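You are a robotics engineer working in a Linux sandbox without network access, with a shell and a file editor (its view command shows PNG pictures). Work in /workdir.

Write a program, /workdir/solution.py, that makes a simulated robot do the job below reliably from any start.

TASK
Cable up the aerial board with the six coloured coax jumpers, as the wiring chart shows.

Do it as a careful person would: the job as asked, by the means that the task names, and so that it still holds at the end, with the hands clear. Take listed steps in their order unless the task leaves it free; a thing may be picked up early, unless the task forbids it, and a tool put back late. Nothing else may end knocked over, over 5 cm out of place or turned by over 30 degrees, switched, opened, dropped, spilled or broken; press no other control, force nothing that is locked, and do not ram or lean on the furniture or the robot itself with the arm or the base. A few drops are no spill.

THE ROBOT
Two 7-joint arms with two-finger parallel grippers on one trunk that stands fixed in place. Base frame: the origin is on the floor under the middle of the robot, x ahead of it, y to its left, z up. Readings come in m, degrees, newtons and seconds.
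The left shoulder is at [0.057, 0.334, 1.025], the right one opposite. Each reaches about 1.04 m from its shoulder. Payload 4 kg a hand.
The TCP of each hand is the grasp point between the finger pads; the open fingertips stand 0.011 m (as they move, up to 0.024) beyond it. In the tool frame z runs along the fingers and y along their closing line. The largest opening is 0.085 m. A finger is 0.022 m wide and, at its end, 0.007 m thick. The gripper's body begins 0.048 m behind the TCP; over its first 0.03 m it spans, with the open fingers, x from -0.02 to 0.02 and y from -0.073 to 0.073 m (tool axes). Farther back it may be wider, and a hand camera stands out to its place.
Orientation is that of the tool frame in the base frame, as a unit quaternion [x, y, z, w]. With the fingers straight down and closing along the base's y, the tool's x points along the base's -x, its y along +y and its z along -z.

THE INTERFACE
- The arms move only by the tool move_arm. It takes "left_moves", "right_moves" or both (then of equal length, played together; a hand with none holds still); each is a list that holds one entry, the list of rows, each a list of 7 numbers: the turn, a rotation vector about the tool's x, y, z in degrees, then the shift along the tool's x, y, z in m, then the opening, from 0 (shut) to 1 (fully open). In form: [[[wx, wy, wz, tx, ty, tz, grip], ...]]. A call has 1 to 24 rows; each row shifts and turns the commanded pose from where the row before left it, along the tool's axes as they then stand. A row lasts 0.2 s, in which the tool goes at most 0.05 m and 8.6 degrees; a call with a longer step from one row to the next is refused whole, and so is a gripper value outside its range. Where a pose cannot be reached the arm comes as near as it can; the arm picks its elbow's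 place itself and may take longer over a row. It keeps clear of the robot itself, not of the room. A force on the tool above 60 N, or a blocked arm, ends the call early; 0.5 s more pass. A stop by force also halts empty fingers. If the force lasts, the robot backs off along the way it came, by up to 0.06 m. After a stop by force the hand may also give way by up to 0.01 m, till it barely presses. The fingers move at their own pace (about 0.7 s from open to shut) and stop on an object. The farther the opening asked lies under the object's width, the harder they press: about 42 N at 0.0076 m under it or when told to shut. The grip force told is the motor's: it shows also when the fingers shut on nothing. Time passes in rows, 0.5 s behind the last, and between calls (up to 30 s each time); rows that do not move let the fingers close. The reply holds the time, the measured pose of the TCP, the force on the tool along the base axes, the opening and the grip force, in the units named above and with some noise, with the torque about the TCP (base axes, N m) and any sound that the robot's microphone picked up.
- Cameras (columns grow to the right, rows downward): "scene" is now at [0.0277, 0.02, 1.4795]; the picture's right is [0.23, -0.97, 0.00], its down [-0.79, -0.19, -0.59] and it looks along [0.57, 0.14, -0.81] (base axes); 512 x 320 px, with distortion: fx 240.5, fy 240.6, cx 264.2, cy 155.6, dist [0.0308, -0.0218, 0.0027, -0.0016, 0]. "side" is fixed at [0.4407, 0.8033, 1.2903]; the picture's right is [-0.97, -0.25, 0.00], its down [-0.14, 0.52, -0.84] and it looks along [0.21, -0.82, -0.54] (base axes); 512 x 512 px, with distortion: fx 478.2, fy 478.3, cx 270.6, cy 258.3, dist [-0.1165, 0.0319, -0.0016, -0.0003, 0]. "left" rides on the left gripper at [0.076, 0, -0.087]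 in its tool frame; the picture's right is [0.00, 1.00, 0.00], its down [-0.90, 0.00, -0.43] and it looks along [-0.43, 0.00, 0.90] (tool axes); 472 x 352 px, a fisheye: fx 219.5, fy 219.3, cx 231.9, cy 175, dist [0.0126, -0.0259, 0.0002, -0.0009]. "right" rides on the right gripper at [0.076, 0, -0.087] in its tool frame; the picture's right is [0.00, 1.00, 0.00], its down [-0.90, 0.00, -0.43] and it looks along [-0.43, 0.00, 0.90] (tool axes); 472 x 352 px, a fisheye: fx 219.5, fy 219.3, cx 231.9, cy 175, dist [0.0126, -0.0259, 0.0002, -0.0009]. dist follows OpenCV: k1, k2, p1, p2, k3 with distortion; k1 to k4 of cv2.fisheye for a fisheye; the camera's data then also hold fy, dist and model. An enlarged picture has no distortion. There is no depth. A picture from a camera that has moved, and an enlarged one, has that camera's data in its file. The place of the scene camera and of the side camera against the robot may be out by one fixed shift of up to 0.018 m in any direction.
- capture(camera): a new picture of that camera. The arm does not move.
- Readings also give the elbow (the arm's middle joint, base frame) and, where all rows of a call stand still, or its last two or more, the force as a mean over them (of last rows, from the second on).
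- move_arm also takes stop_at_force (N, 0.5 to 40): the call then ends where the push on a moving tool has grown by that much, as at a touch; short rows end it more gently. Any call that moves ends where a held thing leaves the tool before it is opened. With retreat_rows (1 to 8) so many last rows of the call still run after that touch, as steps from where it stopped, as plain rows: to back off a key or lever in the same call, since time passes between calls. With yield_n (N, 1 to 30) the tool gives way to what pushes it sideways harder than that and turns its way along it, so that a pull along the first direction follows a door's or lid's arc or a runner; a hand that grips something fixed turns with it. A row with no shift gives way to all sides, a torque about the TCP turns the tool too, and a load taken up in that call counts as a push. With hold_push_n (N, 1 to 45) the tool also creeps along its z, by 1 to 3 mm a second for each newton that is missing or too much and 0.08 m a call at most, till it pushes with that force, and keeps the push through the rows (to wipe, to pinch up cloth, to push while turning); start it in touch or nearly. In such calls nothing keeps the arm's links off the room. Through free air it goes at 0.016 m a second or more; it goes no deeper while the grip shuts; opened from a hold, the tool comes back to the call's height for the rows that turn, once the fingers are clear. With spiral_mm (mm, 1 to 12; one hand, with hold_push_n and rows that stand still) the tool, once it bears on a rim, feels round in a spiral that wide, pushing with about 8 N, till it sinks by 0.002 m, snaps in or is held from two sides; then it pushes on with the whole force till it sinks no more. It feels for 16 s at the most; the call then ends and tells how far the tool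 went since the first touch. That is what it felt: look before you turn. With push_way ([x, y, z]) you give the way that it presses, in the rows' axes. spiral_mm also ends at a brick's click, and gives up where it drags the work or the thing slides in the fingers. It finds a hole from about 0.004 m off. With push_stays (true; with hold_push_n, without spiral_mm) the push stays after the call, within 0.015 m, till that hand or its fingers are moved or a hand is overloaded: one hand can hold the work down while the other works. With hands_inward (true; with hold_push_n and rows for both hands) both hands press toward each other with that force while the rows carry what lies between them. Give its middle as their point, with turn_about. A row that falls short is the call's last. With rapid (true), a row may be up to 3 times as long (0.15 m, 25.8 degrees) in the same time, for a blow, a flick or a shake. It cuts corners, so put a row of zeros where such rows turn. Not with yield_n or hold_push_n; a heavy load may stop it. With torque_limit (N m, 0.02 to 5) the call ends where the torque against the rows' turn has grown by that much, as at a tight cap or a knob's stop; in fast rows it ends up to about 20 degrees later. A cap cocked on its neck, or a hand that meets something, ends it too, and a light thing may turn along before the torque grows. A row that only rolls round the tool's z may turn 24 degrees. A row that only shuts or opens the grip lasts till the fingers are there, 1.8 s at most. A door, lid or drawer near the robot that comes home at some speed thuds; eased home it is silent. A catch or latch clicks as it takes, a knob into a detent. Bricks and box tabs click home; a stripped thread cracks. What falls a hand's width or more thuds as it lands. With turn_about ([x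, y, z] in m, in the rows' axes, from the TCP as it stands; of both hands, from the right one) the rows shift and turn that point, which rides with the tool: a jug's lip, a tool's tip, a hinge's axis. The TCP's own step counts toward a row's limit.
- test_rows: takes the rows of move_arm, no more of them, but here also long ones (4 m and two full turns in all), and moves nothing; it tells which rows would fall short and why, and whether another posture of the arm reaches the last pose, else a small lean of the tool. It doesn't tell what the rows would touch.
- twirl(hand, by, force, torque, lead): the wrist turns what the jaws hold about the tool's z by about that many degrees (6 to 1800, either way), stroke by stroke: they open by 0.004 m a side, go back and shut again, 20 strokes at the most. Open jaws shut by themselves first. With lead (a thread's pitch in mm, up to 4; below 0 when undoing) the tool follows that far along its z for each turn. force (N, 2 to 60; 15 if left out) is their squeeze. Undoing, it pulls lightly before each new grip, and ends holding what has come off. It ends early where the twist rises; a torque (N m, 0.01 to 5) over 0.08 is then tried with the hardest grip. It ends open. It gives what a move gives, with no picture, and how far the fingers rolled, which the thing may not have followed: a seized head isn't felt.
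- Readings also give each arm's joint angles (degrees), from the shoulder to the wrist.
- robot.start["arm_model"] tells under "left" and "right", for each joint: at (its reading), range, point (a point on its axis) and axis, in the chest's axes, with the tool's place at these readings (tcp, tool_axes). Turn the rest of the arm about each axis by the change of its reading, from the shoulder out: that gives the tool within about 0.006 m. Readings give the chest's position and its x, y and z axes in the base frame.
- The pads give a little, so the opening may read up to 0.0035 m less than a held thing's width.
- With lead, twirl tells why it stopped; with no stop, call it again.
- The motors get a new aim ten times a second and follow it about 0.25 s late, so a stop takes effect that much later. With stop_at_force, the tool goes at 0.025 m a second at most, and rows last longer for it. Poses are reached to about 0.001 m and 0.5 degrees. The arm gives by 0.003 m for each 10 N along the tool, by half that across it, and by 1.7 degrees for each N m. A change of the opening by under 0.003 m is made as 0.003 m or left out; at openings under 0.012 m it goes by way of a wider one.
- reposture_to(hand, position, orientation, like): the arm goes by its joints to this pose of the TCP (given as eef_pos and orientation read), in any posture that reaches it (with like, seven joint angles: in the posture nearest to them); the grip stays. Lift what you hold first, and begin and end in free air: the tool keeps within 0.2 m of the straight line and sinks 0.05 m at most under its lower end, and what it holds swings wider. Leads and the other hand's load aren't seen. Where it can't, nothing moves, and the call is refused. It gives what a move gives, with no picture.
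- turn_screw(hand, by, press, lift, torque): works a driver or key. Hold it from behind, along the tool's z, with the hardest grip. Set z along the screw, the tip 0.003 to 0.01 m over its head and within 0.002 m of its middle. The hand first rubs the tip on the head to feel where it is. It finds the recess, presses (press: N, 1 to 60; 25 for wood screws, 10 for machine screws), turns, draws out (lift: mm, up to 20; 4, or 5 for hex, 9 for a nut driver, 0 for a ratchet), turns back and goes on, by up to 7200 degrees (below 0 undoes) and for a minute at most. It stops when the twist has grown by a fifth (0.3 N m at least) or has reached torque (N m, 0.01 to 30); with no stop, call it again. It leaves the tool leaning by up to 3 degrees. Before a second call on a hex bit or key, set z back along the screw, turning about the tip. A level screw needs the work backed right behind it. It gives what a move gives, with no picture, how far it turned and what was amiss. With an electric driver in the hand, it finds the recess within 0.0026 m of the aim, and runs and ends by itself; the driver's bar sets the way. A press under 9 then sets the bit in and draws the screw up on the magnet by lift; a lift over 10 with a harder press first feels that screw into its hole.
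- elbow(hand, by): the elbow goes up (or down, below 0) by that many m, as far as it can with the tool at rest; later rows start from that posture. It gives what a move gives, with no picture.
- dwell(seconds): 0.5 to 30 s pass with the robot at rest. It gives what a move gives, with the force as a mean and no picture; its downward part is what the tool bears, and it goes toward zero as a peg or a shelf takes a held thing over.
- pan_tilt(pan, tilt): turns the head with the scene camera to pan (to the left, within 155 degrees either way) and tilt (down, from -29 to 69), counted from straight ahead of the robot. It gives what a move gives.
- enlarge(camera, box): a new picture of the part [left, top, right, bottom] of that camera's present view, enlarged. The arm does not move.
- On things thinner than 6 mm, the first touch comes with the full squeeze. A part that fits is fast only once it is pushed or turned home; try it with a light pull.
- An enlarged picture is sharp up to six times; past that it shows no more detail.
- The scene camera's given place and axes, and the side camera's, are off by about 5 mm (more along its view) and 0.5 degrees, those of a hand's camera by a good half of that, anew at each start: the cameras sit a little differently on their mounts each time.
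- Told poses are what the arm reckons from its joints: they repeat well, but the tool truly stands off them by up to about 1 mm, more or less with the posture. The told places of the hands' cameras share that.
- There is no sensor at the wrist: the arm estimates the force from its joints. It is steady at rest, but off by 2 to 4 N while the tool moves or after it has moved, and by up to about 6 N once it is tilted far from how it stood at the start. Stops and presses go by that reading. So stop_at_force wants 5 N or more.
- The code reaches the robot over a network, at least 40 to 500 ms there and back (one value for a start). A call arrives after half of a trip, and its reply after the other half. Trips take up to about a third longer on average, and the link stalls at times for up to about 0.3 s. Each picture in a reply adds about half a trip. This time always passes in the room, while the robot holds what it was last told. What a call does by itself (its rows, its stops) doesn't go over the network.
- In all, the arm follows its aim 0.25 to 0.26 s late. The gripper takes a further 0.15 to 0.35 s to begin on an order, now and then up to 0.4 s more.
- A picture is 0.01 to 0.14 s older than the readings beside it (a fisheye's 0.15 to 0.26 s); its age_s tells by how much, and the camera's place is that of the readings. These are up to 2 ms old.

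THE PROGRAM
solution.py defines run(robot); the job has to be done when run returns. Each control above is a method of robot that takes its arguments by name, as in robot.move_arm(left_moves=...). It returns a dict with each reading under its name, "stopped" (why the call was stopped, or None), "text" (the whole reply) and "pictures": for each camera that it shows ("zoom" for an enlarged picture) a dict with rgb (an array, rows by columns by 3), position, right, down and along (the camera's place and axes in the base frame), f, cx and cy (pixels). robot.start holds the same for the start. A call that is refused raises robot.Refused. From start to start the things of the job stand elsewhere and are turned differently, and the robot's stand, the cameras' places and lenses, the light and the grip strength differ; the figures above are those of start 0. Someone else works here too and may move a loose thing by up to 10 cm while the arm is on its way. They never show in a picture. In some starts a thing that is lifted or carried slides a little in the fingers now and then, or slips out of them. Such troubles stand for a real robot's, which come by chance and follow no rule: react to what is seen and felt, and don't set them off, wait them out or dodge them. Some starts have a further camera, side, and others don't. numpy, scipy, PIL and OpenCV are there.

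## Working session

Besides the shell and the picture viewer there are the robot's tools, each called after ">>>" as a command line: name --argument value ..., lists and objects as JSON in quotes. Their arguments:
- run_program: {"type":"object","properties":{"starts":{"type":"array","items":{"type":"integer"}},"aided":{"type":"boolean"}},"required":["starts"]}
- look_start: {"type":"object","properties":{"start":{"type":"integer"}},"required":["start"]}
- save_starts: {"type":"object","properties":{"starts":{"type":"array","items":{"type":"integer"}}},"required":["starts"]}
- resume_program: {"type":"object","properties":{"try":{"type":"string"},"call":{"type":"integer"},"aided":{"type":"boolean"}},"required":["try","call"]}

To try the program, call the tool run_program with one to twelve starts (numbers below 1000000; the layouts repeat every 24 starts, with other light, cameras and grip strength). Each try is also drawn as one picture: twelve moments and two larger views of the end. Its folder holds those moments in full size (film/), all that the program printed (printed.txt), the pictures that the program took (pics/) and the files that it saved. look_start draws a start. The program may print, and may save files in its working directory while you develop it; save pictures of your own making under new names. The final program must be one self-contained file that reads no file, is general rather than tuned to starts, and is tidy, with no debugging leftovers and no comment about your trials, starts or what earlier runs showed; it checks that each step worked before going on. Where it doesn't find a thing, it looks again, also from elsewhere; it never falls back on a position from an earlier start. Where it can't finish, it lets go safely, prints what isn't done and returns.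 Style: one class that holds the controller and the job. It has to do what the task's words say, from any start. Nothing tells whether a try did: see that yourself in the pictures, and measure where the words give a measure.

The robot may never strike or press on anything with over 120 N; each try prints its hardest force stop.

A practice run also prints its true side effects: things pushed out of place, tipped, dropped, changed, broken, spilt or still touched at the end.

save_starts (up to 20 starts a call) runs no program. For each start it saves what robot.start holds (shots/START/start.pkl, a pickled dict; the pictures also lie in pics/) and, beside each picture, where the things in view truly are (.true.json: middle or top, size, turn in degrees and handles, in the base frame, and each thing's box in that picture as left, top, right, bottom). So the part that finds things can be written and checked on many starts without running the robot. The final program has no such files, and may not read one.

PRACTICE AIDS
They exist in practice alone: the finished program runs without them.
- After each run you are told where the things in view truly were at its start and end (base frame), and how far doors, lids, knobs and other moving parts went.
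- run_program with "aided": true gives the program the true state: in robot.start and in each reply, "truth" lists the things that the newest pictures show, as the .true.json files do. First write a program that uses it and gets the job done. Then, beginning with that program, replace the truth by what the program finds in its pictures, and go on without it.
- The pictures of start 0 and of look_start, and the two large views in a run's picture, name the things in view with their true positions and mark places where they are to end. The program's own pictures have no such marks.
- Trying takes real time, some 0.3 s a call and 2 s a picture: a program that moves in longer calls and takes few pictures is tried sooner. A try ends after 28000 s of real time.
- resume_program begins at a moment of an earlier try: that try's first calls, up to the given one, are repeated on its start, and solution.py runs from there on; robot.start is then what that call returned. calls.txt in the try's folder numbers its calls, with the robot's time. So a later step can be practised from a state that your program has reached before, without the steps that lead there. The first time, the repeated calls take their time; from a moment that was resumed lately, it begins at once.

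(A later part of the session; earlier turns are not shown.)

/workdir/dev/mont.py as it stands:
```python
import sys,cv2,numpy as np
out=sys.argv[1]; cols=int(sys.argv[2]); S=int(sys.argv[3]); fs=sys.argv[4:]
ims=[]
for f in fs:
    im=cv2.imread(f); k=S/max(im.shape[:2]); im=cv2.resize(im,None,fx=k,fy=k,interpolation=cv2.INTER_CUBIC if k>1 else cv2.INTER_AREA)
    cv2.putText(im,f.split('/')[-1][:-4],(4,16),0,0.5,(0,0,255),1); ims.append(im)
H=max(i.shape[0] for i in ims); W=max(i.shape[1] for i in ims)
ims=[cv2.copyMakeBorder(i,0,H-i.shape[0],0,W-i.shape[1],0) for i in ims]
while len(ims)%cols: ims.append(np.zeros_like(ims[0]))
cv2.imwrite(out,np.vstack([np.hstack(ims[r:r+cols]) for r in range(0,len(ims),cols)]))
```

>>> run_program --starts '[1,3,4,6]' --aided true

```text
start 1: the program ran to its end; ended at 1023 s after 625 calls; force stops 0; side effects: none; picture: runs/034_start1/film.png
truly, at the start (base frame, m): black coax jumper middle [0.514, 0.254, 0.743]; black coax plug middle [0.596, 0.289, 0.747], turned 97.0 degrees; black coax plug middle [0.603, 0.241, 0.747], turned -82.0 degrees; white coax jumper middle [0.812, -0.012, 0.745]; white coax plug middle [0.864, -0.087, 0.747], turned 18.0 degrees; white coax plug middle [0.796, -0.105, 0.747], turned 23.0 degrees; yellow coax jumper middle [0.923, 0.279, 0.743]; yellow coax plug middle [0.85, 0.228, 0.747], turned -73.0 degrees; yellow coax plug middle [0.834, 0.273, 0.747], turned -73.0 degrees; red coax jumper middle [0.472, -0.243, 0.74]; red coax plug middle [0.557, -0.267, 0.747], turned 59.0 degrees; red coax plug middle [0.532, -0.309, 0.747], turned 59.0 degrees; blue coax jumper middle [0.806, -0.007, 0.745]; blue coax plug middle [0.78, 0.08, 0.748], turned -132.0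 degrees; blue coax plug middle [0.841, 0.079, 0.747], turned 173.0 degrees; green coax jumper middle [0.727, -0.324, 0.743]
truly, at the end (base frame, m): black coax jumper middle [0.65, 0.176, 0.882]; black coax plug middle [0.684, 0.152, 0.803], turned 137.0 degrees; black coax plug middle [0.605, 0.158, 0.803], turned 134.0 degrees; white coax jumper middle [0.644, 0.102, 0.886]; white coax plug middle [0.602, 0.106, 0.803], turned -140.0 degrees; white coax plug middle [0.679, 0.081, 0.803], turned -88.0 degrees; yellow coax jumper middle [0.644, 0.06, 0.841]; yellow coax plug middle [0.675, 0.021, 0.803], turned 133.0 degrees; yellow coax plug middle [0.596, 0.025, 0.803], turned -109.0 degrees; red coax jumper middle [0.632, -0.076, 0.883]; red coax plug middle [0.592, -0.029, 0.803], turned -168.0 degrees; red coax plug middle [0.664, -0.134, 0.803], turned -91.0 degrees; blue coax jumper middle [0.627, -0.101, 0.843]; blue coax plug middle [0.589, -0.075, 0.803], turned -85.0 degrees; blue coax plug middle [0.67, -0.047, 0.803], turned 165.0 degrees; green coax jumper middle [0.628, -0.079, 0.875]
TROUBLE call 354 blue jumper: the fingers did not shut on the jumper
end: calls 624 clock 1022.5 seated 12

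start 3: the program ran to its end; ended at 954 s after 588 calls; force stops 0; side effects: none; picture: runs/034_start3/film.png
truly, at the start (base frame, m): black coax jumper middle [0.584, 0.187, 0.743]; black coax plug middle [0.658, 0.236, 0.747], turned -48.0 degrees; black coax plug middle [0.673, 0.191, 0.747], turned 106.0 degrees; white coax jumper middle [0.879, -0.109, 0.743]; white coax plug middle [0.858, -0.196, 0.747], turned 175.0 degrees; white coax plug middle [0.816, -0.172, 0.747], turned -32.0 degrees; yellow coax jumper middle [0.864, 0.221, 0.743]; yellow coax plug middle [0.781, 0.188, 0.747], turned -86.0 degrees; yellow coax plug middle [0.776, 0.235, 0.747], turned -86.0 degrees; red coax jumper middle [0.504, -0.288, 0.743]; red coax plug middle [0.593, -0.282, 0.747], turned 79.0 degrees; red coax plug middle [0.584, -0.329, 0.747], turned -101.0 degrees; blue coax jumper middle [0.84, -0.01, 0.743]; blue coax plug middle [0.825, 0.078, 0.747], turned -2.0 degrees; blue coax plug middle [0.873, 0.073, 0.747], turned -4.0 degrees; green coax jumper middle [0.846, -0.287, 0.743]
truly, at the end (base frame, m): black coax jumper middle [0.642, 0.104, 0.881]; black coax plug middle [0.679, 0.083, 0.803], turned 141.0 degrees; black coax plug middle [0.6, 0.079, 0.803], turned 139.0 degrees; white coax jumper middle [0.647, 0.05, 0.833]; white coax plug middle [0.682, 0.011, 0.803], turned -165.0 degrees; white coax plug middle [0.603, 0.027, 0.803], turned -137.0 degrees; yellow coax jumper middle [0.649, -0.02, 0.873]; yellow coax plug middle [0.608, -0.055, 0.803], turned -136.0 degrees; yellow coax plug middle [0.686, -0.049, 0.803], turned -124.0 degrees; red coax jumper middle [0.655, -0.159, 0.884]; red coax plug middle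 [0.61, -0.109, 0.803], turned -145.0 degrees; red coax plug middle [0.693, -0.204, 0.803], turned -125.0 degrees; blue coax jumper middle [0.644, -0.097, 0.842]; blue coax plug middle [0.612, -0.155, 0.803], turned -151.0 degrees; blue coax plug middle [0.689, -0.117, 0.803], turned -137.0 degrees; green coax jumper middle [0.644, -0.147, 0.846]
end: calls 588 clock 954.4 seated 12

start 4: the program ran to its end; ended at 1055 s after 584 calls; force stops 0; side effects: none; picture: runs/034_start4/film.png
truly, at the start (base frame, m): black coax jumper middle [0.586, 0.261, 0.743]; black coax plug middle [0.669, 0.295, 0.747], turned -76.0 degrees; black coax plug middle [0.675, 0.247, 0.747], turned 94.0 degrees; white coax jumper middle [0.807, -0.048, 0.743]; white coax plug middle [0.862, -0.119, 0.747], turned 21.0 degrees; white coax plug middle [0.817, -0.137, 0.747], turned 22.0 degrees; yellow coax jumper middle [0.837, 0.269, 0.743]; yellow coax plug middle [0.748, 0.283, 0.747], turned -117.0 degrees; yellow coax plug middle [0.769, 0.327, 0.747], turned -117.0 degrees; red coax jumper middle [0.544, -0.241, 0.743]; red coax plug middle [0.632, -0.223, 0.747], turned -92.0 degrees; red coax plug middle [0.629, -0.271, 0.747], turned -93.0 degrees; blue coax jumper middle [0.854, 0.114, 0.743]; blue coax plug middle [0.818, 0.196, 0.747], turned 12.0 degrees; blue coax plug middle [0.866, 0.203, 0.747], turned 10.0 degrees; green coax jumper middle [0.801, -0.235, 0.743]
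truly, at the end (base frame, m): black coax jumper middle [0.657, 0.201, 0.881]; black coax plug middle [0.694, 0.179, 0.803], turned 139.0 degrees; black coax plug middle [0.615, 0.176, 0.803], turned 140.0 degrees; white coax jumper middle [0.667, 0.141, 0.877]; white coax plug middle [0.617, 0.124, 0.803], turned -132.0 degrees; white coax plug middle [0.697, 0.107, 0.803], turned -102.0 degrees; yellow coax jumper middle [0.666, 0.082, 0.85]; yellow coax plug middle [0.699, 0.047, 0.803], turned 142.0 degrees; yellow coax plug middle [0.62, 0.042, 0.803], turned -101.0 degrees; red coax jumper middle [0.69, -0.035, 0.859]; red coax plug middle [0.706, -0.108, 0.803], turned 156.0 degrees; red coax plug middle [0.623, -0.012, 0.803], turned -34.0 degrees; blue coax jumper middle [0.655, -0.005, 0.832]; blue coax plug middle [0.624, -0.058, 0.803], turned -147.0 degrees; blue coax plug middle [0.702, -0.021, 0.803], turned -137.0 degrees; green coax jumper middle [0.659, -0.049, 0.84]
end: calls 582 clock 1055.0 seated 12

start 6: the program ran to its end; ended at 954 s after 606 calls; force stops 0; side effects: none; picture: runs/034_start6/film.png
truly, at the start (base frame, m): black coax jumper middle [0.496, 0.251, 0.743]; black coax plug middle [0.572, 0.297, 0.747], turned 107.0 degrees; black coax plug middle [0.585, 0.251, 0.747], turned -74.0 degrees; white coax jumper middle [0.85, 0.001, 0.743]; white coax plug middle [0.84, -0.088, 0.747], turned 164.0 degrees; white coax plug middle [0.795, -0.07, 0.747], turned -24.0 degrees; yellow coax jumper middle [0.816, 0.28, 0.743]; yellow coax plug middle [0.738, 0.237, 0.747], turned -79.0 degrees; yellow coax plug middle [0.727, 0.283, 0.747], turned -79.0 degrees; red coax jumper middle [0.572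, -0.228, 0.743]; red coax plug middle [0.659, -0.21, 0.747], turned -92.0 degrees; red coax plug middle [0.656, -0.258, 0.747], turned -93.0 degrees; blue coax jumper middle [0.852, 0.108, 0.743]; blue coax plug middle [0.788, 0.166, 0.747], turned 29.0 degrees; blue coax plug middle [0.825, 0.197, 0.747], turned 32.0 degrees; green coax jumper middle [0.851, -0.248, 0.743]
truly, at the end (base frame, m): black coax jumper middle [0.63, 0.108, 0.84]; black coax plug middle [0.584, 0.147, 0.803], turned 34.0 degrees; black coax plug middle [0.663, 0.152, 0.803], turned -141.0 degrees; white coax jumper middle [0.632, 0.113, 0.826]; white coax plug middle [0.667, 0.08, 0.803], turned -155.0 degrees; white coax plug middle [0.587, 0.096, 0.803], turned -156.0 degrees; yellow coax jumper middle [0.636, 0.056, 0.846]; yellow coax plug middle [0.67, 0.02, 0.803], turned 133.0 degrees; yellow coax plug middle [0.591, 0.014, 0.803], turned -88.0 degrees; red coax jumper middle [0.639, -0.094, 0.883]; red coax plug middle [0.595, -0.04, 0.803], turned -135.0 degrees; red coax plug middle [0.679, -0.135, 0.803], turned -126.0 degrees; blue coax jumper middle [0.626, -0.029, 0.847]; blue coax plug middle [0.598, -0.086, 0.804], turned -136.0 degrees; blue coax plug middle [0.674, -0.048, 0.803], turned -137.0 degrees; green coax jumper middle [0.63, -0.077, 0.842]
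end: calls 606 clock 954.1 seated 12
```

```bash
cd /workdir && python dev/mont.py /tmp/m.jpg 2 800 $(for s in 1 3 4 6; do ls runs/034_start$s/p_*.jpg | tail -1; done); python dev/t_twist.py 034_start1 034_start3 034_start4 034_start6; grep -h "  ! " runs/034_*/log.txt | grep -v snap | cut -c1-200; for s in 1 3 4 6; do grep -c probe runs/034_start$s/log.txt; done
```

```text
034_start1
  black  keeper front off 55 phi -58 th keeper -25 taker 1 twist -92
  white  keeper back  off 59 phi 43 th keeper -0 taker 21 twist 66
  yellow keeper back  off 74 phi 85 th keeper 0 taker -0 twist 171
  blue   keeper back  off 54 phi 68 th keeper 0 taker -22 twist 158
  green  keeper back  off 59 phi 110 th keeper 0 taker 21 twist 199
  red    keeper back  off 56 phi 4 th keeper -0 taker 1 twist 7
034_start3
  black  keeper front off 54 phi -28 th keeper 0 taker 0 twist -55
  white  keeper back  off 75 phi 74 th keeper -0 taker 1 twist 147
  yellow keeper back  off 54 phi 73 th keeper 0 taker -0 twist 147
  blue   keeper back  off 56 phi 105 th keeper -0 taker 0 twist 211
  green  keeper back  off 72 phi 106 th keeper -0 taker -3 twist 216
  red    keeper front off 58 phi -20 th keeper 0 taker -0 twist -39
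034_start4
  black  keeper front off 50 phi -30 th keeper -0 taker 0 twist -60
  white  keeper back  off 55 phi 50 th keeper -0 taker -0 twist 100
  yellow keeper back  off 75 phi 83 th keeper -0 taker 1 twist 165
  blue   keeper back  off 56 phi 98 th keeper -0 taker 0 twist 197
  green  keeper back  off 72 phi 105 th keeper 0 taker -2 twist 211
  red    keeper front off 70 phi -30 th keeper 0 taker -1 twist -60
034_start6
  black  keeper front off 70 phi -22 th keeper 0 taker 0 twist -44
  white  keeper back  off 71 phi 75 th keeper 0 taker 1 twist 149
  yellow keeper back  off 73 phi 81 th keeper 0 taker 1 twist 160
  blue   keeper back  off 53 phi 94 th keeper 0 taker -0 twist 188
  green  keeper back  off 68 phi 104 th keeper 0 taker -3 twist 210
  red    keeper front off 50 phi -21 th keeper -0 taker 0 twist -43
13
13
14
15
```

View /tmp/m.jpg

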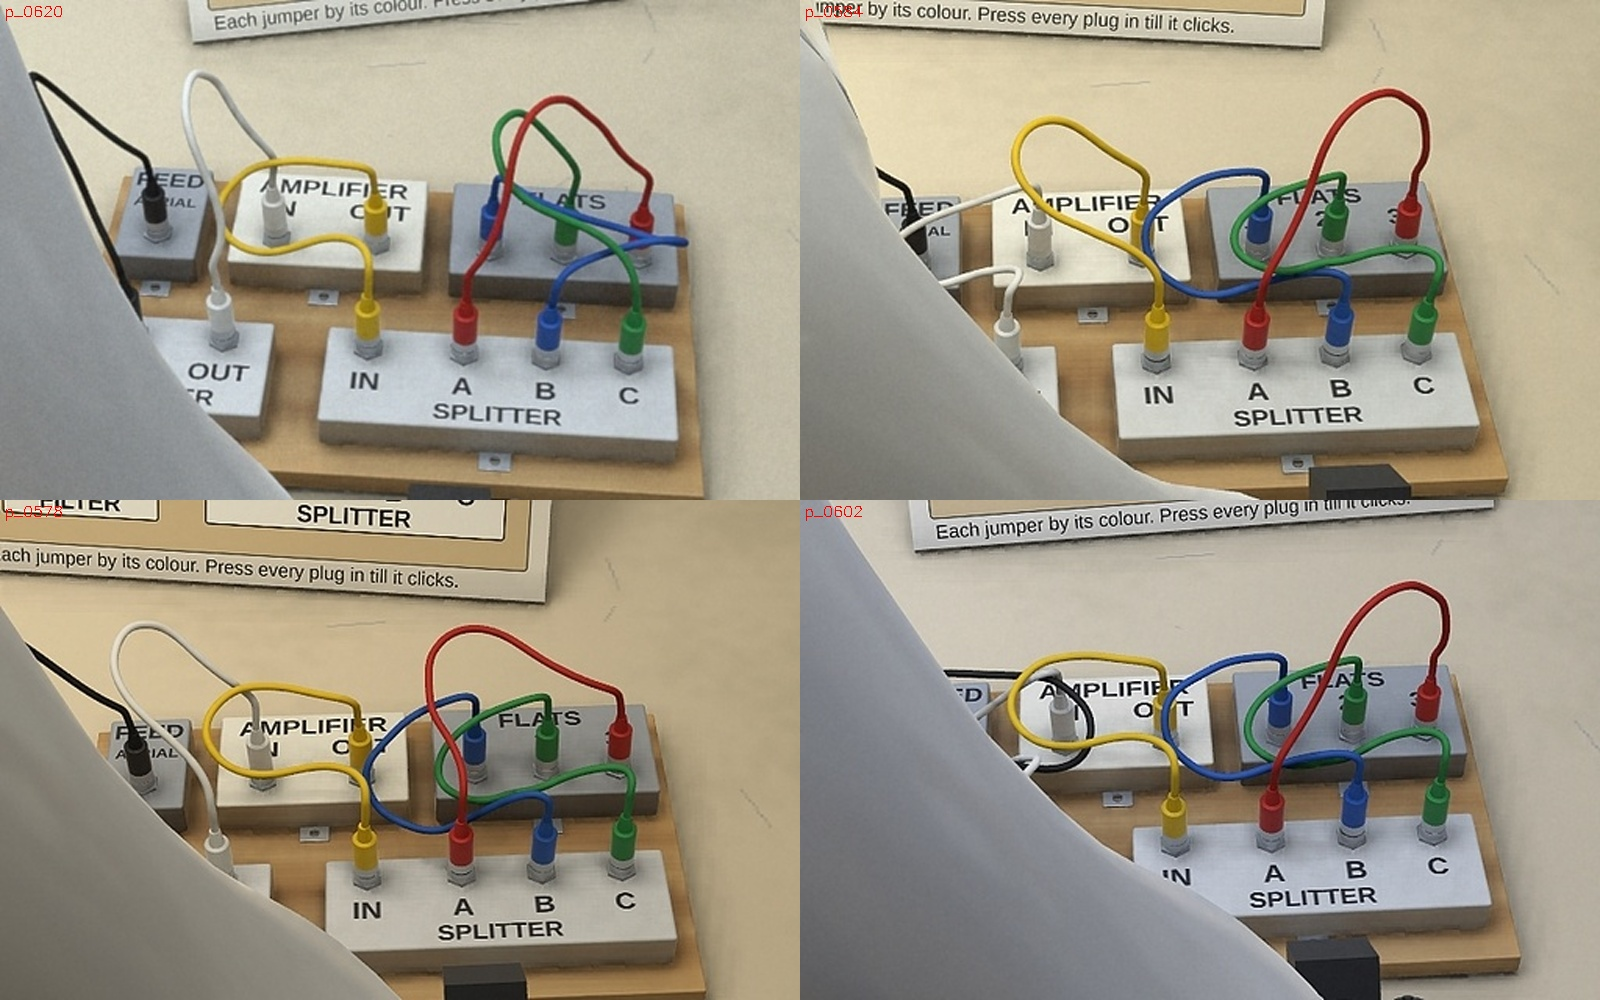

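```bash
cd /workdir && dev/L 034_start1 325 440 170; grep -h "seated .* BA" runs/034_start6/log.txt | cut -c1-160; grep -B12 "seated SPLITTER B" runs/034_start6/log.txt | cut -c1-150
```

```text
327 549   hanging [0.6157 0.0026 0.9728] [ 0.1576 -0.0014 -0.9875] 9 [0.61 0.58] err [-0.3 -0.4  1.8] tilt 9 1.3s
329 553   follow [ 0.   0.2 -0.4] 0.63 terr [-0.9 -0.2 -1. ] tilt 9
330 556   took left 0.014 [ 4.2 -0.  19.6]
331 556   held left [ 3.6 -0.  20.9] ang 47.8 True score 0.45 tilt 9 terr [-1.7  0.1  0.1] tilt 9
331 556 == step blue {'left': True, 'right': False} 6
331 556 hand_over right
336 565 == step blue {'left': True, 'right': None} 6
336 565 take_hanging right
341 568   hanging [ 0.6088 -0.0117  1.0036] [-0.2122 -0.4196 -0.8826] 28 [0.63 0.61] err [-0.2  0.3  0.6] tilt 28 1.7s
345 575   hanging [ 0.6091 -0.0118  1.0038] [-0.2154 -0.4178 -0.8827] 28 [0.6  0.54] err [0.1 0.2 0.8] tilt 28 1.2s
348 578   hanging [ 0.6088 -0.0116  1.0042] [-0.2159 -0.4236 -0.8798] 28 [0.58 0.51] err [-0.2  0.4  1.2] tilt 28 1.3s
350 582   follow [-5.1 -3.3 -5.8] 0.23 terr [ 15.7  -2.7 -31.9] tilt 29
352 582   hanging [0.6139 0.0163 0.9788] [ 0.2097 -0.297  -0.9316] 21 [0.1  0.16] err [19.9 -0.7 -3.2] tilt 29 1.0s
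352 582   hanging None [(array([0.571, 0.024, 1.156]), 13), (array([0.594, 0.017, 0.982]), 29)]
354 587 TROUBLE call 354 blue jumper: the fingers did not shut on the jumper
355 587   truth [(array([0.571, 0.024, 1.156]), 13), (array([0.593, 0.019, 0.982]), 28)]
359 596 == step blue {'left': True, 'right': None} 6
359 596 take_hanging right
366 607   hanging [ 0.6019 -0.0023  0.9915] [-0.367  -0.3032 -0.8794] 28 [0.62 0.54] err [-0.1 -0.3  1.5] tilt 29 1.2s
370 612   hanging [ 0.6022 -0.002   0.9919] [-0.371  -0.3    -0.8788] 28 [0.53 0.6 ] err [0.2 0.  1.9] tilt 29 0.9s
373 616   hanging [ 0.6022 -0.002   0.9915] [-0.3768 -0.3035 -0.8751] 29 [0.6 0.6] err [ 0.2 -0.   1.5] tilt 29 0.9s
375 619   follow [ 0. -0. -0.] 0.59 terr [-0.9  0.3 -1.2] tilt 29
376 622   took right 0.014 [ 5. -0. 20.]
377 622   held right [ 6.9  0.5 18.8] ang 57.3 True score 0.53 tilt 27 terr [ 0.8  0.4 -2.9] tilt 25
377 622 == step blue {'left': False, 'right': True} 6
377 622 hand_over left
382 631 == step blue {'left': None, 'right': True} 6
382 631 take_hanging left
387 635   hanging [ 0.577  -0.0273  0.9905] [ 0.5108 -0.161  -0.8445] 32 [0.45 0.68] err [-1.   0.7  1.5] tilt 32 1.2s
390 639   hanging [ 0.577  -0.0274  0.9905] [ 0.5102 -0.1574 -0.8455] 32 [0.59 0.69] err [-1.   0.6  1.5] tilt 32 1.0s
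392 643   follow [ 0.1 -0.  -0.4] 0.54 terr [-1.   0.6 -1. ] tilt 32
393 645   took left 0.014 [ 4.9 -0.  20.3]
394 645   held left [ 4.9  0.3 20.9] ang 47.6 True score 0.41 tilt 29 terr [-1.   0.1 -0.9] tilt 29
394 645 == step blue {'left': True, 'right': True} 6
394 645 carry_to_board
397 652 plug_in right FLATS 1
401 655   held right [ 6.7  1.2 19.2] ang 56.4 True score 0.54 tilt 1 terr [ 1.   0.2 -1.9] tilt 3
406 661   pressed (False, False)
413 669   pressed (True, True)
417 679   seated FLATS 1 right BA [ 0.6694 -0.0473  0.7908] true (array([ 0.67 , -0.047,  0.803]), 1)
417 679 == step blue {'left': True, 'right': None} 7
417 679 plug_in left SPLITTER B
421 683   held left [ 4.7 -0.1 21.6] ang 48.3 True score 0.43 tilt 1 terr [-1.4  0.8  0.6] tilt 1
428 691   pressed (True, True)
432 701   seated SPLITTER B left BA [ 0.5881 -0.0754  0.7908] true (array([ 0.589, -0.075,  0.803]), 0)
432 701 == step green {'left': None, 'right': None} 8
432 701 pick_up
437 712   top 0.81 [0. 0. 0. 0.]
112 192   seated FEED AERIAL left BA [0.6616 0.1524 0.7915] true (array([0.663, 0.152, 0.803]), 0)
130 217   seated FILTER IN right BA [0.5827 0.1479 0.7915] true (array([0.584, 0.147, 0.803]), 1)
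219 364   seated AMPLIFIER IN right BA [0.6657 0.0805 0.7915] true (array([0.667, 0.08 , 0.803]), 2)
234 386   seated FILTER OUT left BA [0.5857 0.096  0.7915] true (array([0.587, 0.096, 0.803]), 0)
303 490   seated AMPLIFIER OUT right BA [0.6691 0.0206 0.7915] true (array([0.67 , 0.02 , 0.803]), 1)
322 516   seated SPLITTER IN left BA [0.5904 0.0141 0.7915] true (array([0.591, 0.014, 0.803]), 3)
394 638   seated FLATS 1 right BA [ 0.673  -0.0473  0.7915] true (array([ 0.674, -0.048,  0.803]), 1)
410 660   seated SPLITTER B left BA [ 0.5961 -0.0857  0.7915] true (array([ 0.599, -0.086,  0.803]), 5)
501 792   seated FLATS 2 right BA [ 0.6755 -0.0912  0.7915] true None
516 814   seated SPLITTER C left BA [ 0.5987 -0.1317  0.7915] true None
587 922   seated FLATS 3 right BA [ 0.678  -0.1351  0.7915] true (array([ 0.679, -0.135,  0.803]), 1)
602 944   seated SPLITTER A left BA [ 0.5934 -0.0398  0.7915] true (array([ 0.595, -0.04 ,  0.803]), 1)
403 647    nudge [-0.8  1.3 -5. ] h 5.1 [-3.0, -2.3, 14.5] off 1.0 -0.4 
404 648    move left 3 [0.5848, -0.0871, 0.8245] [ 50.  54. -11.  91.  91.  49.  48.] [-5.4, -0.8, 24.7] 0.0137
404 648    nudge [ -1.2   1.  -11. ] h 4.0 [-5.4, -0.8, 24.7] off 1.6 -0.2 
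405 649   ! move_arm None |  | ['heard: snap']
405 649    move left 2 [0.5835, -0.087, 0.8201] [ 50.  54. -11.  92.  92.  49.  46.] [-2.0, -2.1, 26.7] 0.0137
405 649    nudge [-1.5  1.  -4. ] h -0.3 [-2.0, -2.1, 26.7] off 0.4 -0.1 snap
406 651    move left 6 [0.5845, -0.0875, 0.8207] [ 48.  54. -12.  91.  90.  49.  50.] [0.2, -4.9, 1.2] 0.0137
406 651    nudge [ 3.2 -2.7 20.6] h -0.1 [0.2, -4.9, 1.2] off 0.9 -0.4 
406 651   pressed (True, True)
407 652    move left 3 [0.5838, -0.0863, 0.8221] [ 48.  54. -13.  91.  89.  49.  51.] [-2.0, -2.1, 0.8] 0.0304
408 656    move left 2 [0.5389, -0.0894, 0.8617] [ 51.  48. -15.  95.  85.  52.  52.] [-2.1, -3.7, 1.3] 0.0304
409 660    move left 4 [0.4287, -0.0965, 0.8618] [ 61.  45. -17. 103.  81.  60.  42.] [-0.9, -3.5, 1.7] 0.0304
410 660   seated SPLITTER B left BA [ 0.5961 -0.0857  0.7915] true (array([ 0.599, -0.086,  0.803]), 5)
```

>>> run_program --starts '[12,13,14,15,16,17,18,19]' --aided true

```text
start 12: the program ran to its end; ended at 893 s after 578 calls; force stops 0; side effects: none; picture: runs/035_start12/film.png
truly, at the start (base frame, m): black coax jumper middle [0.566, 0.241, 0.743]; black coax plug middle [0.647, 0.278, 0.747], turned -62.0 degrees; black coax plug middle [0.655, 0.231, 0.747], turned 96.0 degrees; white coax jumper middle [0.824, -0.078, 0.743]; white coax plug middle [0.876, -0.147, 0.747], turned 23.0 degrees; white coax plug middle [0.842, -0.165, 0.747], turned -154.0 degrees; yellow coax jumper middle [0.85, 0.276, 0.743]; yellow coax plug middle [0.762, 0.258, 0.747], turned -96.0 degrees; yellow coax plug middle [0.766, 0.306, 0.747], turned -96.0 degrees; red coax jumper middle [0.47, -0.235, 0.741]; red coax plug middle [0.553, -0.202, 0.747], turned -84.0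 degrees; red coax plug middle [0.558, -0.25, 0.747], turned -84.0 degrees; blue coax jumper middle [0.839, 0.04, 0.743]; blue coax plug middle [0.844, 0.13, 0.747], turned -17.0 degrees; blue coax plug middle [0.89, 0.113, 0.747], turned 158.0 degrees; green coax jumper middle [0.72, -0.267, 0.743]
truly, at the end (base frame, m): black coax jumper middle [0.657, 0.178, 0.882]; black coax plug middle [0.691, 0.153, 0.803], turned 132.0 degrees; black coax plug middle [0.612, 0.16, 0.803], turned 135.0 degrees; white coax jumper middle [0.664, 0.127, 0.856]; white coax plug middle [0.685, 0.082, 0.803], turned 129.0 degrees; white coax plug middle [0.607, 0.108, 0.803], turned -79.0 degrees; yellow coax jumper middle [0.646, 0.056, 0.87]; yellow coax plug middle [0.602, 0.026, 0.803], turned -148.0 degrees; yellow coax plug middle [0.681, 0.022, 0.803], turned -145.0 degrees; red coax jumper middle [0.633, -0.079, 0.883]; red coax plug middle [0.598, -0.028, 0.803], turned -155.0 degrees; red coax plug middle [0.669, -0.133, 0.803], turned -102.0 degrees; blue coax jumper middle [0.628, -0.019, 0.837]; blue coax plug middle [0.676, -0.046, 0.803], turned 91.0 degrees; blue coax plug middle [0.594, -0.074, 0.803], turned 21.0 degrees; green coax jumper middle [0.633, -0.069, 0.833]
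end: calls 578 clock 893.1 seated 12

start 13: the program ran to its end; ended at 967 s after 594 calls; force stops 0; side effects: none; picture: runs/035_start13/film.png
truly, at the start (base frame, m): black coax jumper middle [0.511, 0.211, 0.743]; black coax plug middle [0.57, 0.278, 0.747], turned -57.0 degrees; black coax plug middle [0.596, 0.238, 0.747], turned -57.0 degrees; white coax jumper middle [0.854, -0.027, 0.743]; white coax plug middle [0.868, -0.115, 0.747], turned -153.0 degrees; white coax plug middle [0.82, -0.11, 0.747], turned -9.0 degrees; yellow coax jumper middle [0.788, 0.244, 0.743]; yellow coax plug middle [0.711, 0.199, 0.747], turned -78.0 degrees; yellow coax plug middle [0.699, 0.245, 0.747], turned -77.0 degrees; red coax jumper middle [0.562, -0.328, 0.743]; red coax plug middle [0.632, -0.272, 0.747], turned -66.0 degrees; red coax plug middle [0.651, -0.317, 0.747], turned -66.0 degrees; blue coax jumper middle [0.811, 0.078, 0.743]; blue coax plug middle [0.809, 0.168, 0.747], turned -10.0 degrees; blue coax plug middle [0.855, 0.156, 0.747], turned -13.0 degrees; green coax jumper middle [0.879, -0.3, 0.743]
truly, at the end (base frame, m): black coax jumper middle [0.664, 0.086, 0.855]; black coax plug middle [0.623, 0.128, 0.803], turned 35.0 degrees; black coax plug middle [0.702, 0.124, 0.803], turned -156.0 degrees; white coax jumper middle [0.681, 0.092, 0.866]; white coax plug middle [0.62, 0.077, 0.803], turned 133.0 degrees; white coax plug middle [0.698, 0.052, 0.803], turned -135.0 degrees; yellow coax jumper middle [0.665, 0.03, 0.858]; yellow coax plug middle [0.694, -0.008, 0.803], turned 123.0 degrees; yellow coax plug middle [0.615, -0.005, 0.803], turned -83.0 degrees; red coax jumper middle [0.676, -0.09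, 0.863]; red coax plug middle [0.686, -0.163, 0.803], turned 143.0 degrees; red coax plug middle [0.613, -0.059, 0.803], turned -33.0 degrees; blue coax jumper middle [0.645, -0.055, 0.833]; blue coax plug middle [0.61, -0.106, 0.803], turned -165.0 degrees; blue coax plug middle [0.691, -0.075, 0.803], turned -121.0 degrees; green coax jumper middle [0.644, -0.099, 0.84]
end: calls 593 clock 967.2 seated 12

start 14: the program ran to its end; ended at 1195 s after 676 calls; force stops 0; side effects: none; picture: runs/035_start14/film.png
truly, at the start (base frame, m): black coax jumper middle [0.485, 0.219, 0.743]; black coax plug middle [0.573, 0.238, 0.747], turned 87.0 degrees; black coax plug middle [0.57, 0.19, 0.747], turned -94.0 degrees; white coax jumper middle [0.782, -0.086, 0.743]; white coax plug middle [0.81, -0.17, 0.747], turned 0.0 degrees; white coax plug middle [0.762, -0.173, 0.747], turned -1.0 degrees; yellow coax jumper middle [0.822, 0.234, 0.743]; yellow coax plug middle [0.732, 0.231, 0.747], turned -106.0 degrees; yellow coax plug middle [0.744, 0.278, 0.747], turned -106.0 degrees; red coax jumper middle [0.542, -0.302, 0.743]; red coax plug middle [0.623, -0.264, 0.747], turned -79.0 degrees; red coax plug middle [0.631, -0.311, 0.747], turned -79.0 degrees; blue coax jumper middle [0.842, -0.047, 0.743]; blue coax plug middle [0.821, 0.04, 0.747], turned 1.0 degrees; blue coax plug middle [0.869, 0.038, 0.747], turned -1.0 degrees; green coax jumper middle [0.897, -0.302, 0.743]
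truly, at the end (base frame, m): black coax jumper middle [0.621, 0.135, 0.881]; black coax plug middle [0.657, 0.112, 0.803], turned 141.0 degrees; black coax plug middle [0.578, 0.111, 0.803], turned 137.0 degrees; white coax jumper middle [0.623, 0.076, 0.829]; white coax plug middle [0.659, 0.04, 0.803], turned -178.0 degrees; white coax plug middle [0.579, 0.059, 0.803], turned 168.0 degrees; yellow coax jumper middle [0.622, 0.012, 0.869]; yellow coax plug middle [0.58, -0.023, 0.803], turned -139.0 degrees; yellow coax plug middle [0.66, -0.019, 0.803], turned -139.0 degrees; red coax jumper middle [0.619, -0.136, 0.883]; red coax plug middle [0.581, -0.077, 0.803], turned -135.0 degrees; red coax plug middle [0.662, -0.176, 0.803], turned -142.0 degrees; blue coax jumper middle [0.615, -0.065, 0.842]; blue coax plug middle [0.582, -0.123, 0.803], turned -153.0 degrees; blue coax plug middle [0.661, -0.087, 0.803], turned -139.0 degrees; green coax jumper middle [0.619, -0.13, 0.859]
TROUBLE call 224 white jumper: the plug has shifted in the fingers
end: calls 676 clock 1194.8 seated 12

start 15: the program ran to its end; ended at 959 s after 540 calls; force stops 0; side effects: blue jumper b is still touched; picture: runs/035_start15/film.png
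truly, at the start (base frame, m): black coax jumper middle [0.603, 0.249, 0.743]; black coax plug middle [0.688, 0.276, 0.747], turned -64.0 degrees; black coax plug middle [0.69, 0.228, 0.747], turned 90.0 degrees; white coax jumper middle [0.873, -0.021, 0.743]; white coax plug middle [0.858, -0.11, 0.747], turned -34.0 degrees; white coax plug middle [0.815, -0.088, 0.747], turned 155.0 degrees; yellow coax jumper middle [0.845, 0.277, 0.743]; yellow coax plug middle [0.756, 0.273, 0.747], turned -106.0 degrees; yellow coax plug middle [0.767, 0.32, 0.747], turned -105.0 degrees; red coax jumper middle [0.58, -0.217, 0.743]; red coax plug middle [0.669, -0.22, 0.747], turned -106.0 degrees; red coax plug middle [0.655, -0.265, 0.747], turned -106.0 degrees; blue coax jumper middle [0.833, -0.017, 0.744]; blue coax plug middle [0.819, 0.033, 0.747], turned -142.0 degrees; blue coax plug middle [0.856, 0.063, 0.747], turned -137.0 degrees; green coax jumper middle [0.943, -0.251, 0.743]
truly, at the end (base frame, m): black coax jumper middle [0.662, 0.17, 0.881]; black coax plug middle [0.697, 0.148, 0.803], turned 136.0 degrees; black coax plug middle [0.618, 0.147, 0.803], turned 137.0 degrees; white coax jumper middle [0.664, 0.118, 0.833]; white coax plug middle [0.699, 0.077, 0.803], turned -170.0 degrees; white coax plug middle [0.619, 0.095, 0.803], turned -134.0 degrees; yellow coax jumper middle [0.662, 0.048, 0.87]; yellow coax plug middle [0.621, 0.013, 0.803], turned -146.0 degrees; yellow coax plug middle [0.7, 0.017, 0.803], turned -130.0 degrees; red coax jumper middle [0.58, -0.217, 0.743]; red coax plug middle [0.669, -0.22, 0.747], turned -106.0 degrees; red coax plug middle [0.655, -0.265, 0.747], turned -106.0 degrees; blue coax jumper middle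 [0.619, -0.03, 1.135]; blue coax plug middle [0.613, -0.055, 1.024], turned 105.0 degrees; blue coax plug middle [0.558, -0.001, 1.192], turned -99.0 degrees; green coax jumper middle [0.943, -0.251, 0.743]
TROUBLE call 347 blue jumper: the hanging plug was lost from sight
TROUBLE call 363 blue jumper: the hanging plug was lost from sight
TROUBLE call 408 blue jumper: the hanging plug was not found
TROUBLE call 427 blue jumper: the hanging plug was not found
TROUBLE call 475 blue jumper: the hanging plug was not found
TROUBLE call 494 blue jumper: the hanging plug was not found
TROUBLE call 539 blue jumper: the hanging plug was not found
end: calls 540 clock 957.0 seated 6

start 16: the program ran to its end; ended at 1037 s after 614 calls; force stops 0; side effects: blue jumper a on the floor; blue jumper b on the floor; picture: runs/035_start16/film.png
truly, at the start (base frame, m): black coax jumper middle [0.548, 0.276, 0.743]; black coax plug middle [0.637, 0.275, 0.747], turned -83.0 degrees; black coax plug middle [0.623, 0.229, 0.747], turned 71.0 degrees; white coax jumper middle [0.819, -0.064, 0.745]; white coax plug middle [0.86, -0.143, 0.747], turned 17.0 degrees; white coax plug middle [0.805, -0.153, 0.747], turned 7.0 degrees; yellow coax jumper middle [0.823, 0.321, 0.743]; yellow coax plug middle [0.751, 0.271, 0.747], turned -70.0 degrees; yellow coax plug middle [0.733, 0.316, 0.747], turned -85.0 degrees; red coax jumper middle [0.594, -0.29, 0.743]; red coax plug middle [0.676, -0.255, 0.747], turned -81.0 degrees; red coax plug middle [0.682, -0.303, 0.747], turned -81.0 degrees; blue coax jumper middle [0.824, -0.025, 0.745]; blue coax plug middle [0.835, 0.065, 0.747], turned 166.0 degrees; blue coax plug middle [0.88, 0.043, 0.747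], turned 158.0 degrees; green coax jumper middle [0.884, -0.281, 0.743]
truly, at the end (base frame, m): black coax jumper middle [0.663, 0.166, 0.882]; black coax plug middle [0.699, 0.144, 0.803], turned 133.0 degrees; black coax plug middle [0.62, 0.145, 0.803], turned 138.0 degrees; white coax jumper middle [0.656, 0.078, 0.887]; white coax plug middle [0.62, 0.093, 0.803], turned -126.0 degrees; white coax plug middle [0.699, 0.072, 0.803], turned -114.0 degrees; yellow coax jumper middle [0.658, 0.042, 0.873]; yellow coax plug middle [0.619, 0.011, 0.803], turned -138.0 degrees; yellow coax plug middle [0.699, 0.013, 0.803], turned -135.0 degrees; red coax jumper middle [0.594, -0.29, 0.743]; red coax plug middle [0.676, -0.255, 0.747], turned -81.0 degrees; red coax plug middle [0.682, -0.303, 0.747], turned -81.0 degrees; blue coax jumper middle [0.372, -0.43, 0.009]; blue coax plug middle [0.454, -0.421, 0.007], turned -113.0 degrees; blue coax plug middle [0.434, -0.383, 0.008], turned -84.0 degrees; green coax jumper middle [0.884, -0.281, 0.743]
TROUBLE call 393 blue jumper: move_arm was stopped: stopped in row 2 (left hand): the held thing left the tool; the commanded pose is now the measured one
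TROUBLE call 414 blue jumper: the hanging plug was not found
TROUBLE call 461 blue jumper: the jumper was not found
TROUBLE call 498 blue jumper: the jumper was not found
TROUBLE call 535 blue jumper: the jumper was not found
TROUBLE call 576 blue jumper: the jumper was not found
TROUBLE call 613 blue jumper: the jumper was not found
end: calls 614 clock 1034.3 seated 6

start 17: the program ran to its end; ended at 1054 s after 569 calls; force stops 0; side effects: none; picture: runs/035_start17/film.png
truly, at the start (base frame, m): black coax jumper middle [0.591, 0.27, 0.743]; black coax plug middle [0.676, 0.296, 0.747], turned -65.0 degrees; black coax plug middle [0.678, 0.248, 0.747], turned 89.0 degrees; white coax jumper middle [0.765, 0.006, 0.743]; white coax plug middle [0.822, -0.062, 0.747], turned -28.0 degrees; white coax plug middle [0.778, -0.082, 0.747], turned 23.0 degrees; yellow coax jumper middle [0.831, 0.319, 0.743]; yellow coax plug middle [0.753, 0.276, 0.747], turned -79.0 degrees; yellow coax plug middle [0.742, 0.322, 0.747], turned -79.0 degrees; red coax jumper middle [0.543, -0.257, 0.743]; red coax plug middle [0.632, -0.245, 0.747], turned -97.0 degrees; red coax plug middle [0.625, -0.293, 0.747], turned -97.0 degrees; blue coax jumper middle [0.866, 0.015, 0.743]; blue coax plug middle [0.794, 0.067, 0.747], turned 43.0 degrees; blue coax plug middle [0.832, 0.097, 0.747], turned 40.0 degrees; green coax jumper middle [0.794, -0.202, 0.743]
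truly, at the end (base frame, m): black coax jumper middle [0.618, 0.191, 0.882]; black coax plug middle [0.655, 0.17, 0.803], turned 133.0 degrees; black coax plug middle [0.576, 0.17, 0.803], turned 140.0 degrees; white coax jumper middle [0.617, 0.114, 0.887]; white coax plug middle [0.576, 0.118, 0.803], turned -130.0 degrees; white coax plug middle [0.655, 0.098, 0.803], turned -96.0 degrees; yellow coax jumper middle [0.618, 0.067, 0.873]; yellow coax plug middle [0.576, 0.036, 0.803], turned -141.0 degrees; yellow coax plug middle [0.655, 0.038, 0.803], turned -133.0 degrees; red coax jumper middle [0.641, -0.044, 0.861]; red coax plug middle [0.655, -0.118, 0.803], turned 150.0 degrees; red coax plug middle [0.576, -0.018, 0.803], turned -39.0 degrees; blue coax jumper middle [0.608, -0.012, 0.83]; blue coax plug middle [0.575, -0.065, 0.803], turned -146.0 degrees; blue coax plug middle [0.655, -0.03, 0.803], turned -136.0 degrees; green coax jumper middle [0.607, -0.061, 0.839]
end: calls 568 clock 1053.5 seated 12

start 18: the program ran to its end; ended at 1074 s after 674 calls; force stops 0; side effects: none; picture: runs/035_start18/film.png
truly, at the start (base frame, m): black coax jumper middle [0.532, 0.348, 0.743]; black coax plug middle [0.62, 0.338, 0.747], turned -74.0 degrees; black coax plug middle [0.602, 0.293, 0.747], turned 65.0 degrees; white coax jumper middle [0.867, -0.031, 0.743]; white coax plug middle [0.871, -0.12, 0.747], turned -169.0 degrees; white coax plug middle [0.824, -0.11, 0.747], turned -15.0 degrees; yellow coax jumper middle [0.825, 0.282, 0.743]; yellow coax plug middle [0.738, 0.301, 0.747], turned -120.0 degrees; yellow coax plug middle [0.76, 0.343, 0.747], turned -120.0 degrees; red coax jumper middle [0.56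, -0.178, 0.743]; red coax plug middle [0.645, -0.151, 0.747], turned -87.0 degrees; red coax plug middle [0.647, -0.199, 0.747], turned -87.0 degrees; blue coax jumper middle [0.807, 0.116, 0.743]; blue coax plug middle [0.811, 0.205, 0.747], turned -18.0 degrees; blue coax plug middle [0.857, 0.19, 0.747], turned -18.0 degrees; green coax jumper middle [0.894, -0.259, 0.743]
truly, at the end (base frame, m): black coax jumper middle [0.661, 0.235, 0.88]; black coax plug middle [0.7, 0.211, 0.803], turned 136.0 degrees; black coax plug middle [0.619, 0.209, 0.803], turned 138.0 degrees; white coax jumper middle [0.684, 0.178, 0.855]; white coax plug middle [0.622, 0.157, 0.803], turned 74.0 degrees; white coax plug middle [0.701, 0.139, 0.803], turned -132.0 degrees; yellow coax jumper middle [0.672, 0.116, 0.85]; yellow coax plug middle [0.703, 0.079, 0.803], turned 139.0 degrees; yellow coax plug middle [0.624, 0.075, 0.803], turned -74.0 degrees; red coax jumper middle [0.668, -0.034, 0.883]; red coax plug middle [0.625, 0.021, 0.803], turned -137.0 degrees; red coax plug middle [0.707, -0.076, 0.803], turned -126.0 degrees; blue coax jumper middle [0.661, 0.022, 0.83]; blue coax plug middle [0.705, 0.011, 0.803], turned -180.0 degrees; blue coax plug middle [0.627, -0.025, 0.803], turned -130.0 degrees; green coax jumper middle [0.668, -0.017, 0.865]
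TROUBLE call 239 white jumper: the plug has shifted in the fingers
end: calls 674 clock 1073.6 seated 12

start 19: the program ran to its end; ended at 958 s after 608 calls; force stops 0; side effects: none; picture: runs/035_start19/film.png
truly, at the start (base frame, m): black coax jumper middle [0.524, 0.266, 0.743]; black coax plug middle [0.593, 0.323, 0.747], turned -62.0 degrees; black coax plug middle [0.613, 0.28, 0.747], turned -64.0 degrees; white coax jumper middle [0.818, -0.089, 0.743]; white coax plug middle [0.854, -0.17, 0.747], turned -160.0 degrees; white coax plug middle [0.807, -0.178, 0.747], turned 6.0 degrees; yellow coax jumper middle [0.86, 0.277, 0.743]; yellow coax plug middle [0.776, 0.248, 0.747], turned -89.0 degrees; yellow coax plug middle [0.773, 0.296, 0.747], turned -89.0 degrees; red coax jumper middle [0.531, -0.304, 0.743]; red coax plug middle [0.593, -0.24, 0.747], turned -58.0 degrees; red coax plug middle [0.617, -0.282, 0.747], turned -59.0 degrees; blue coax jumper middle [0.783, -0.001, 0.743]; blue coax plug middle [0.817, 0.082, 0.747], turned -38.0 degrees; blue coax plug middle [0.855, 0.052, 0.747], turned -37.0 degrees; green coax jumper middle [0.812, -0.255, 0.743]
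truly, at the end (base frame, m): black coax jumper middle [0.644, 0.136, 0.867]; black coax plug middle [0.599, 0.169, 0.803], turned 42.0 degrees; black coax plug middle [0.679, 0.172, 0.803], turned -152.0 degrees; white coax jumper middle [0.648, 0.119, 0.885]; white coax plug middle [0.602, 0.118, 0.803], turned 166.0 degrees; white coax plug middle [0.681, 0.1, 0.803], turned -129.0 degrees; yellow coax jumper middle [0.646, 0.069, 0.873]; yellow coax plug middle [0.605, 0.036, 0.803], turned -146.0 degrees; yellow coax plug middle [0.684, 0.041, 0.803], turned -133.0 degrees; red coax jumper middle [0.643, -0.077, 0.883]; red coax plug middle [0.607, -0.018, 0.803], turned -134.0 degrees; red coax plug middle [0.689, -0.116, 0.803], turned -142.0 degrees; blue coax jumper middle [0.652, -0.08, 0.863]; blue coax plug middle [0.608, -0.064, 0.803], turned -168.0 degrees; blue coax plug middle [0.686, -0.027, 0.803], turned -157.0 degrees; green coax jumper middle [0.648, -0.059, 0.87]
end: calls 608 clock 957.6 seated 12
```

```bash
cd /workdir && dev/L 035_start15 300 430 175
```

```text
302 522   held left [ 5.3 -0.6 20.9] ang 48.5 True score 0.50 tilt 1 terr [ 0.3 -1.7  0.5] tilt 1
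307 529   pressed (True, True)
311 539   seated SPLITTER IN left BA [0.6213 0.0111 0.7902] true (array([0.621, 0.013, 0.803]), 0)
311 539 == step blue {'left': None, 'right': None} 6
311 539 pick_up
316 550   top 0.86 [0. 0. 0. 0.]
322 550   grasp left 2.1 [0.853  0.0627 0.7657] z [ 0.3431 -0.4773 -0.809 ] y [ 0.812   0.5837 -0.    ] x [-0.4722  0.6569 -0.5878] D 0.698 open 22 14
326 571   grasp left 2.1 [0.8533 0.0627 0.7657] z [ 0.3424 -0.4778 -0.809 ] y [ 0.8129  0.5825 -0.    ] x [-0.4712  0.6576 -0.5878] D 0.699 open 22 14
330 578   took left 0.0139 [ 6.3  0.  18.7]
332 584 == step blue {'left': False, 'right': None} 6
332 584 take_hanging right
341 606   hanging [ 0.6114 -0.0461  1.0123] [ 0.4977 -0.1666 -0.8512] 32 [0.63 0.15] err [-0.6 -3.1  0.3] tilt 31 1.2s
341 606   hanging None [(array([ 0.612, -0.043,  1.012]), 31), (array([ 0.558, -0.001,  1.214]), 91)]
344 610   hanging [ 0.6117 -0.0452  1.0126] [ 0.5684 -0.1453 -0.8098] 36 [0.41 0.36] err [-0.3 -2.2  0.6] tilt 31 1.6s
347 614   hanging [ 0.6131 -0.0452  1.0131] [ 0.5095 -0.1528 -0.8468] 32 [0.2  0.53] err [ 1.1 -2.2  1.1] tilt 31 1.0s
347 614   hanging None [(array([ 0.612, -0.043,  1.012]), 31), (array([ 0.558, -0.001,  1.214]), 91)]
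347 614 TROUBLE call 347 blue jumper: the hanging plug was lost from sight
348 614   truth [(array([ 0.612, -0.043,  1.012]), 31), (array([ 0.558, -0.001,  1.214]), 91)]
352 626 == step blue {'left': False, 'right': None} 6
352 626 take_hanging right
357 631   hanging [ 0.6117 -0.0454  1.0125] [ 0.5088 -0.1628 -0.8454] 32 [0.61 0.17] err [-0.3 -2.4  0.5] tilt 31 1.3s
357 631   hanging None [(array([ 0.612, -0.043,  1.012]), 31), (array([ 0.558, -0.001,  1.214]), 91)]
360 634   hanging [ 0.6122 -0.0451  1.0126] [ 0.5596 -0.1477 -0.8155] 35 [0.41 0.35] err [ 0.2 -2.1  0.6] tilt 31 1.7s
363 638   hanging [ 0.6117 -0.0454  1.0127] [ 0.522  -0.1537 -0.839 ] 33 [0.64 0.17] err [-0.3 -2.4  0.7] tilt 31 1.0s
363 638   hanging None [(array([ 0.612, -0.043,  1.012]), 31), (array([ 0.558, -0.001,  1.214]), 91)]
363 638 TROUBLE call 363 blue jumper: the hanging plug was lost from sight
364 638   truth [(array([ 0.612, -0.043,  1.012]), 31), (array([ 0.558, -0.001,  1.214]), 91)]
368 650 let_go
375 668 == step blue {'left': None, 'right': None} 6
375 668 pick_up
377 672   top 0.85 [0. 0. 0. 0.]
383 672   grasp left 1.3 [0.7104 0.2614 0.7662] z [ 0.3079 -0.0266 -0.9511] y [ 0.086   0.9963 -0.    ] x [-0.9475  0.0818 -0.309 ] D 0.560 open 22 14
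387 685   grasp left 1.3 [0.7101 0.2614 0.7662] z [ 0.3077 -0.0286 -0.9511] y [ 0.0926  0.9957 -0.    ] x [-0.947   0.0881 -0.309 ] D 0.560 open 22 14
391 692   took left 0.0136 [ 1.4 -0.  19.8]
393 697 == step blue {'left': False, 'right': None} 6
393 697 take_hanging right
399 706   hanging [ 0.6106 -0.0564  1.0182] [ 0.4618 -0.1696 -0.8706] 29 [0.64 0.16] err [-0.4 -2.4  0.2] tilt 29 1.3s
399 706   hanging None [(array([ 0.611, -0.054,  1.018]), 29), (array([ 0.557, -0.001,  1.199]), 76)]
402 710   hanging [ 0.6112 -0.0549  1.0178] [ 0.4403 -0.2407 -0.865 ] 30 [0.56 0.21] err [ 0.2 -0.9 -0.2] tilt 29 1.8s
402 710   hanging None [(array([ 0.611, -0.054,  1.018]), 29), (array([ 0.557, -0.002,  1.199]), 76)]
405 714   hanging [ 0.6122 -0.0064  0.9356] [-0.3669 -0.0164 -0.9301] 22 [0.29 0.06] err [  1.2  47.6 -82.4] tilt 29 1.8s
405 714   hanging None [(array([ 0.611, -0.054,  1.018]), 29), (array([ 0.557, -0.001,  1.199]), 76)]
408 718   hanging [ 0.6107 -0.0548  1.018 ] [ 0.4409 -0.2465 -0.8631] 30 [0.66 0.2 ] err [-0.3 -0.8  0. ] tilt 29 1.7s
408 718   hanging None [(array([ 0.611, -0.054,  1.018]), 29), (array([ 0.557, -0.002,  1.199]), 76)]
408 718 TROUBLE call 408 blue jumper: the hanging plug was not found
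409 718   truth [(array([ 0.611, -0.054,  1.018]), 29), (array([ 0.557, -0.002,  1.199]), 76)]
413 730 == step blue {'left': False, 'right': None} 6
413 730 take_hanging right
418 736   hanging [ 0.6105 -0.0556  1.018 ] [ 0.4611 -0.2511 -0.8511] 32 [0.61 0.14] err [-0.5 -1.6 -0. ] tilt 29 1.2s
418 736   hanging None [(array([ 0.611, -0.054,  1.018]), 29), (array([ 0.557, -0.001,  1.199]), 76)]
421 739   hanging [ 0.6115 -0.0551  1.0178] [ 0.4391 -0.2541 -0.8617] 30 [0.55 0.21] err [ 0.5 -1.1 -0.2] tilt 29 1.6s
421 739   hanging None [(array([ 0.611, -0.054,  1.018]), 29), (array([ 0.557, -0.001,  1.199]), 76)]
424 743   hanging [ 0.6268 -0.0013  0.9337] [-0.252  -0.2206 -0.9423] 20 [0.22 0.08] err [ 15.8  52.7 -84.3] tilt 29 1.6s
424 743   hanging None [(array([ 0.611, -0.054,  1.018]), 29), (array([ 0.557, -0.001,  1.199]), 76)]
427 746   hanging [ 0.6107 -0.0549  1.0181] [ 0.4449 -0.2502 -0.86  ] 31 [0.63 0.19] err [-0.3 -0.9  0.1] tilt 29 1.6s
427 746   hanging None [(array([ 0.611, -0.054,  1.018]), 29), (array([ 0.557, -0.001,  1.199]), 76)]
427 746 TROUBLE call 427 blue jumper: the hanging plug was not found
428 746   truth [(array([ 0.611, -0.054,  1.018]), 29), (array([ 0.557, -0.001,  1.199]), 76)]
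```

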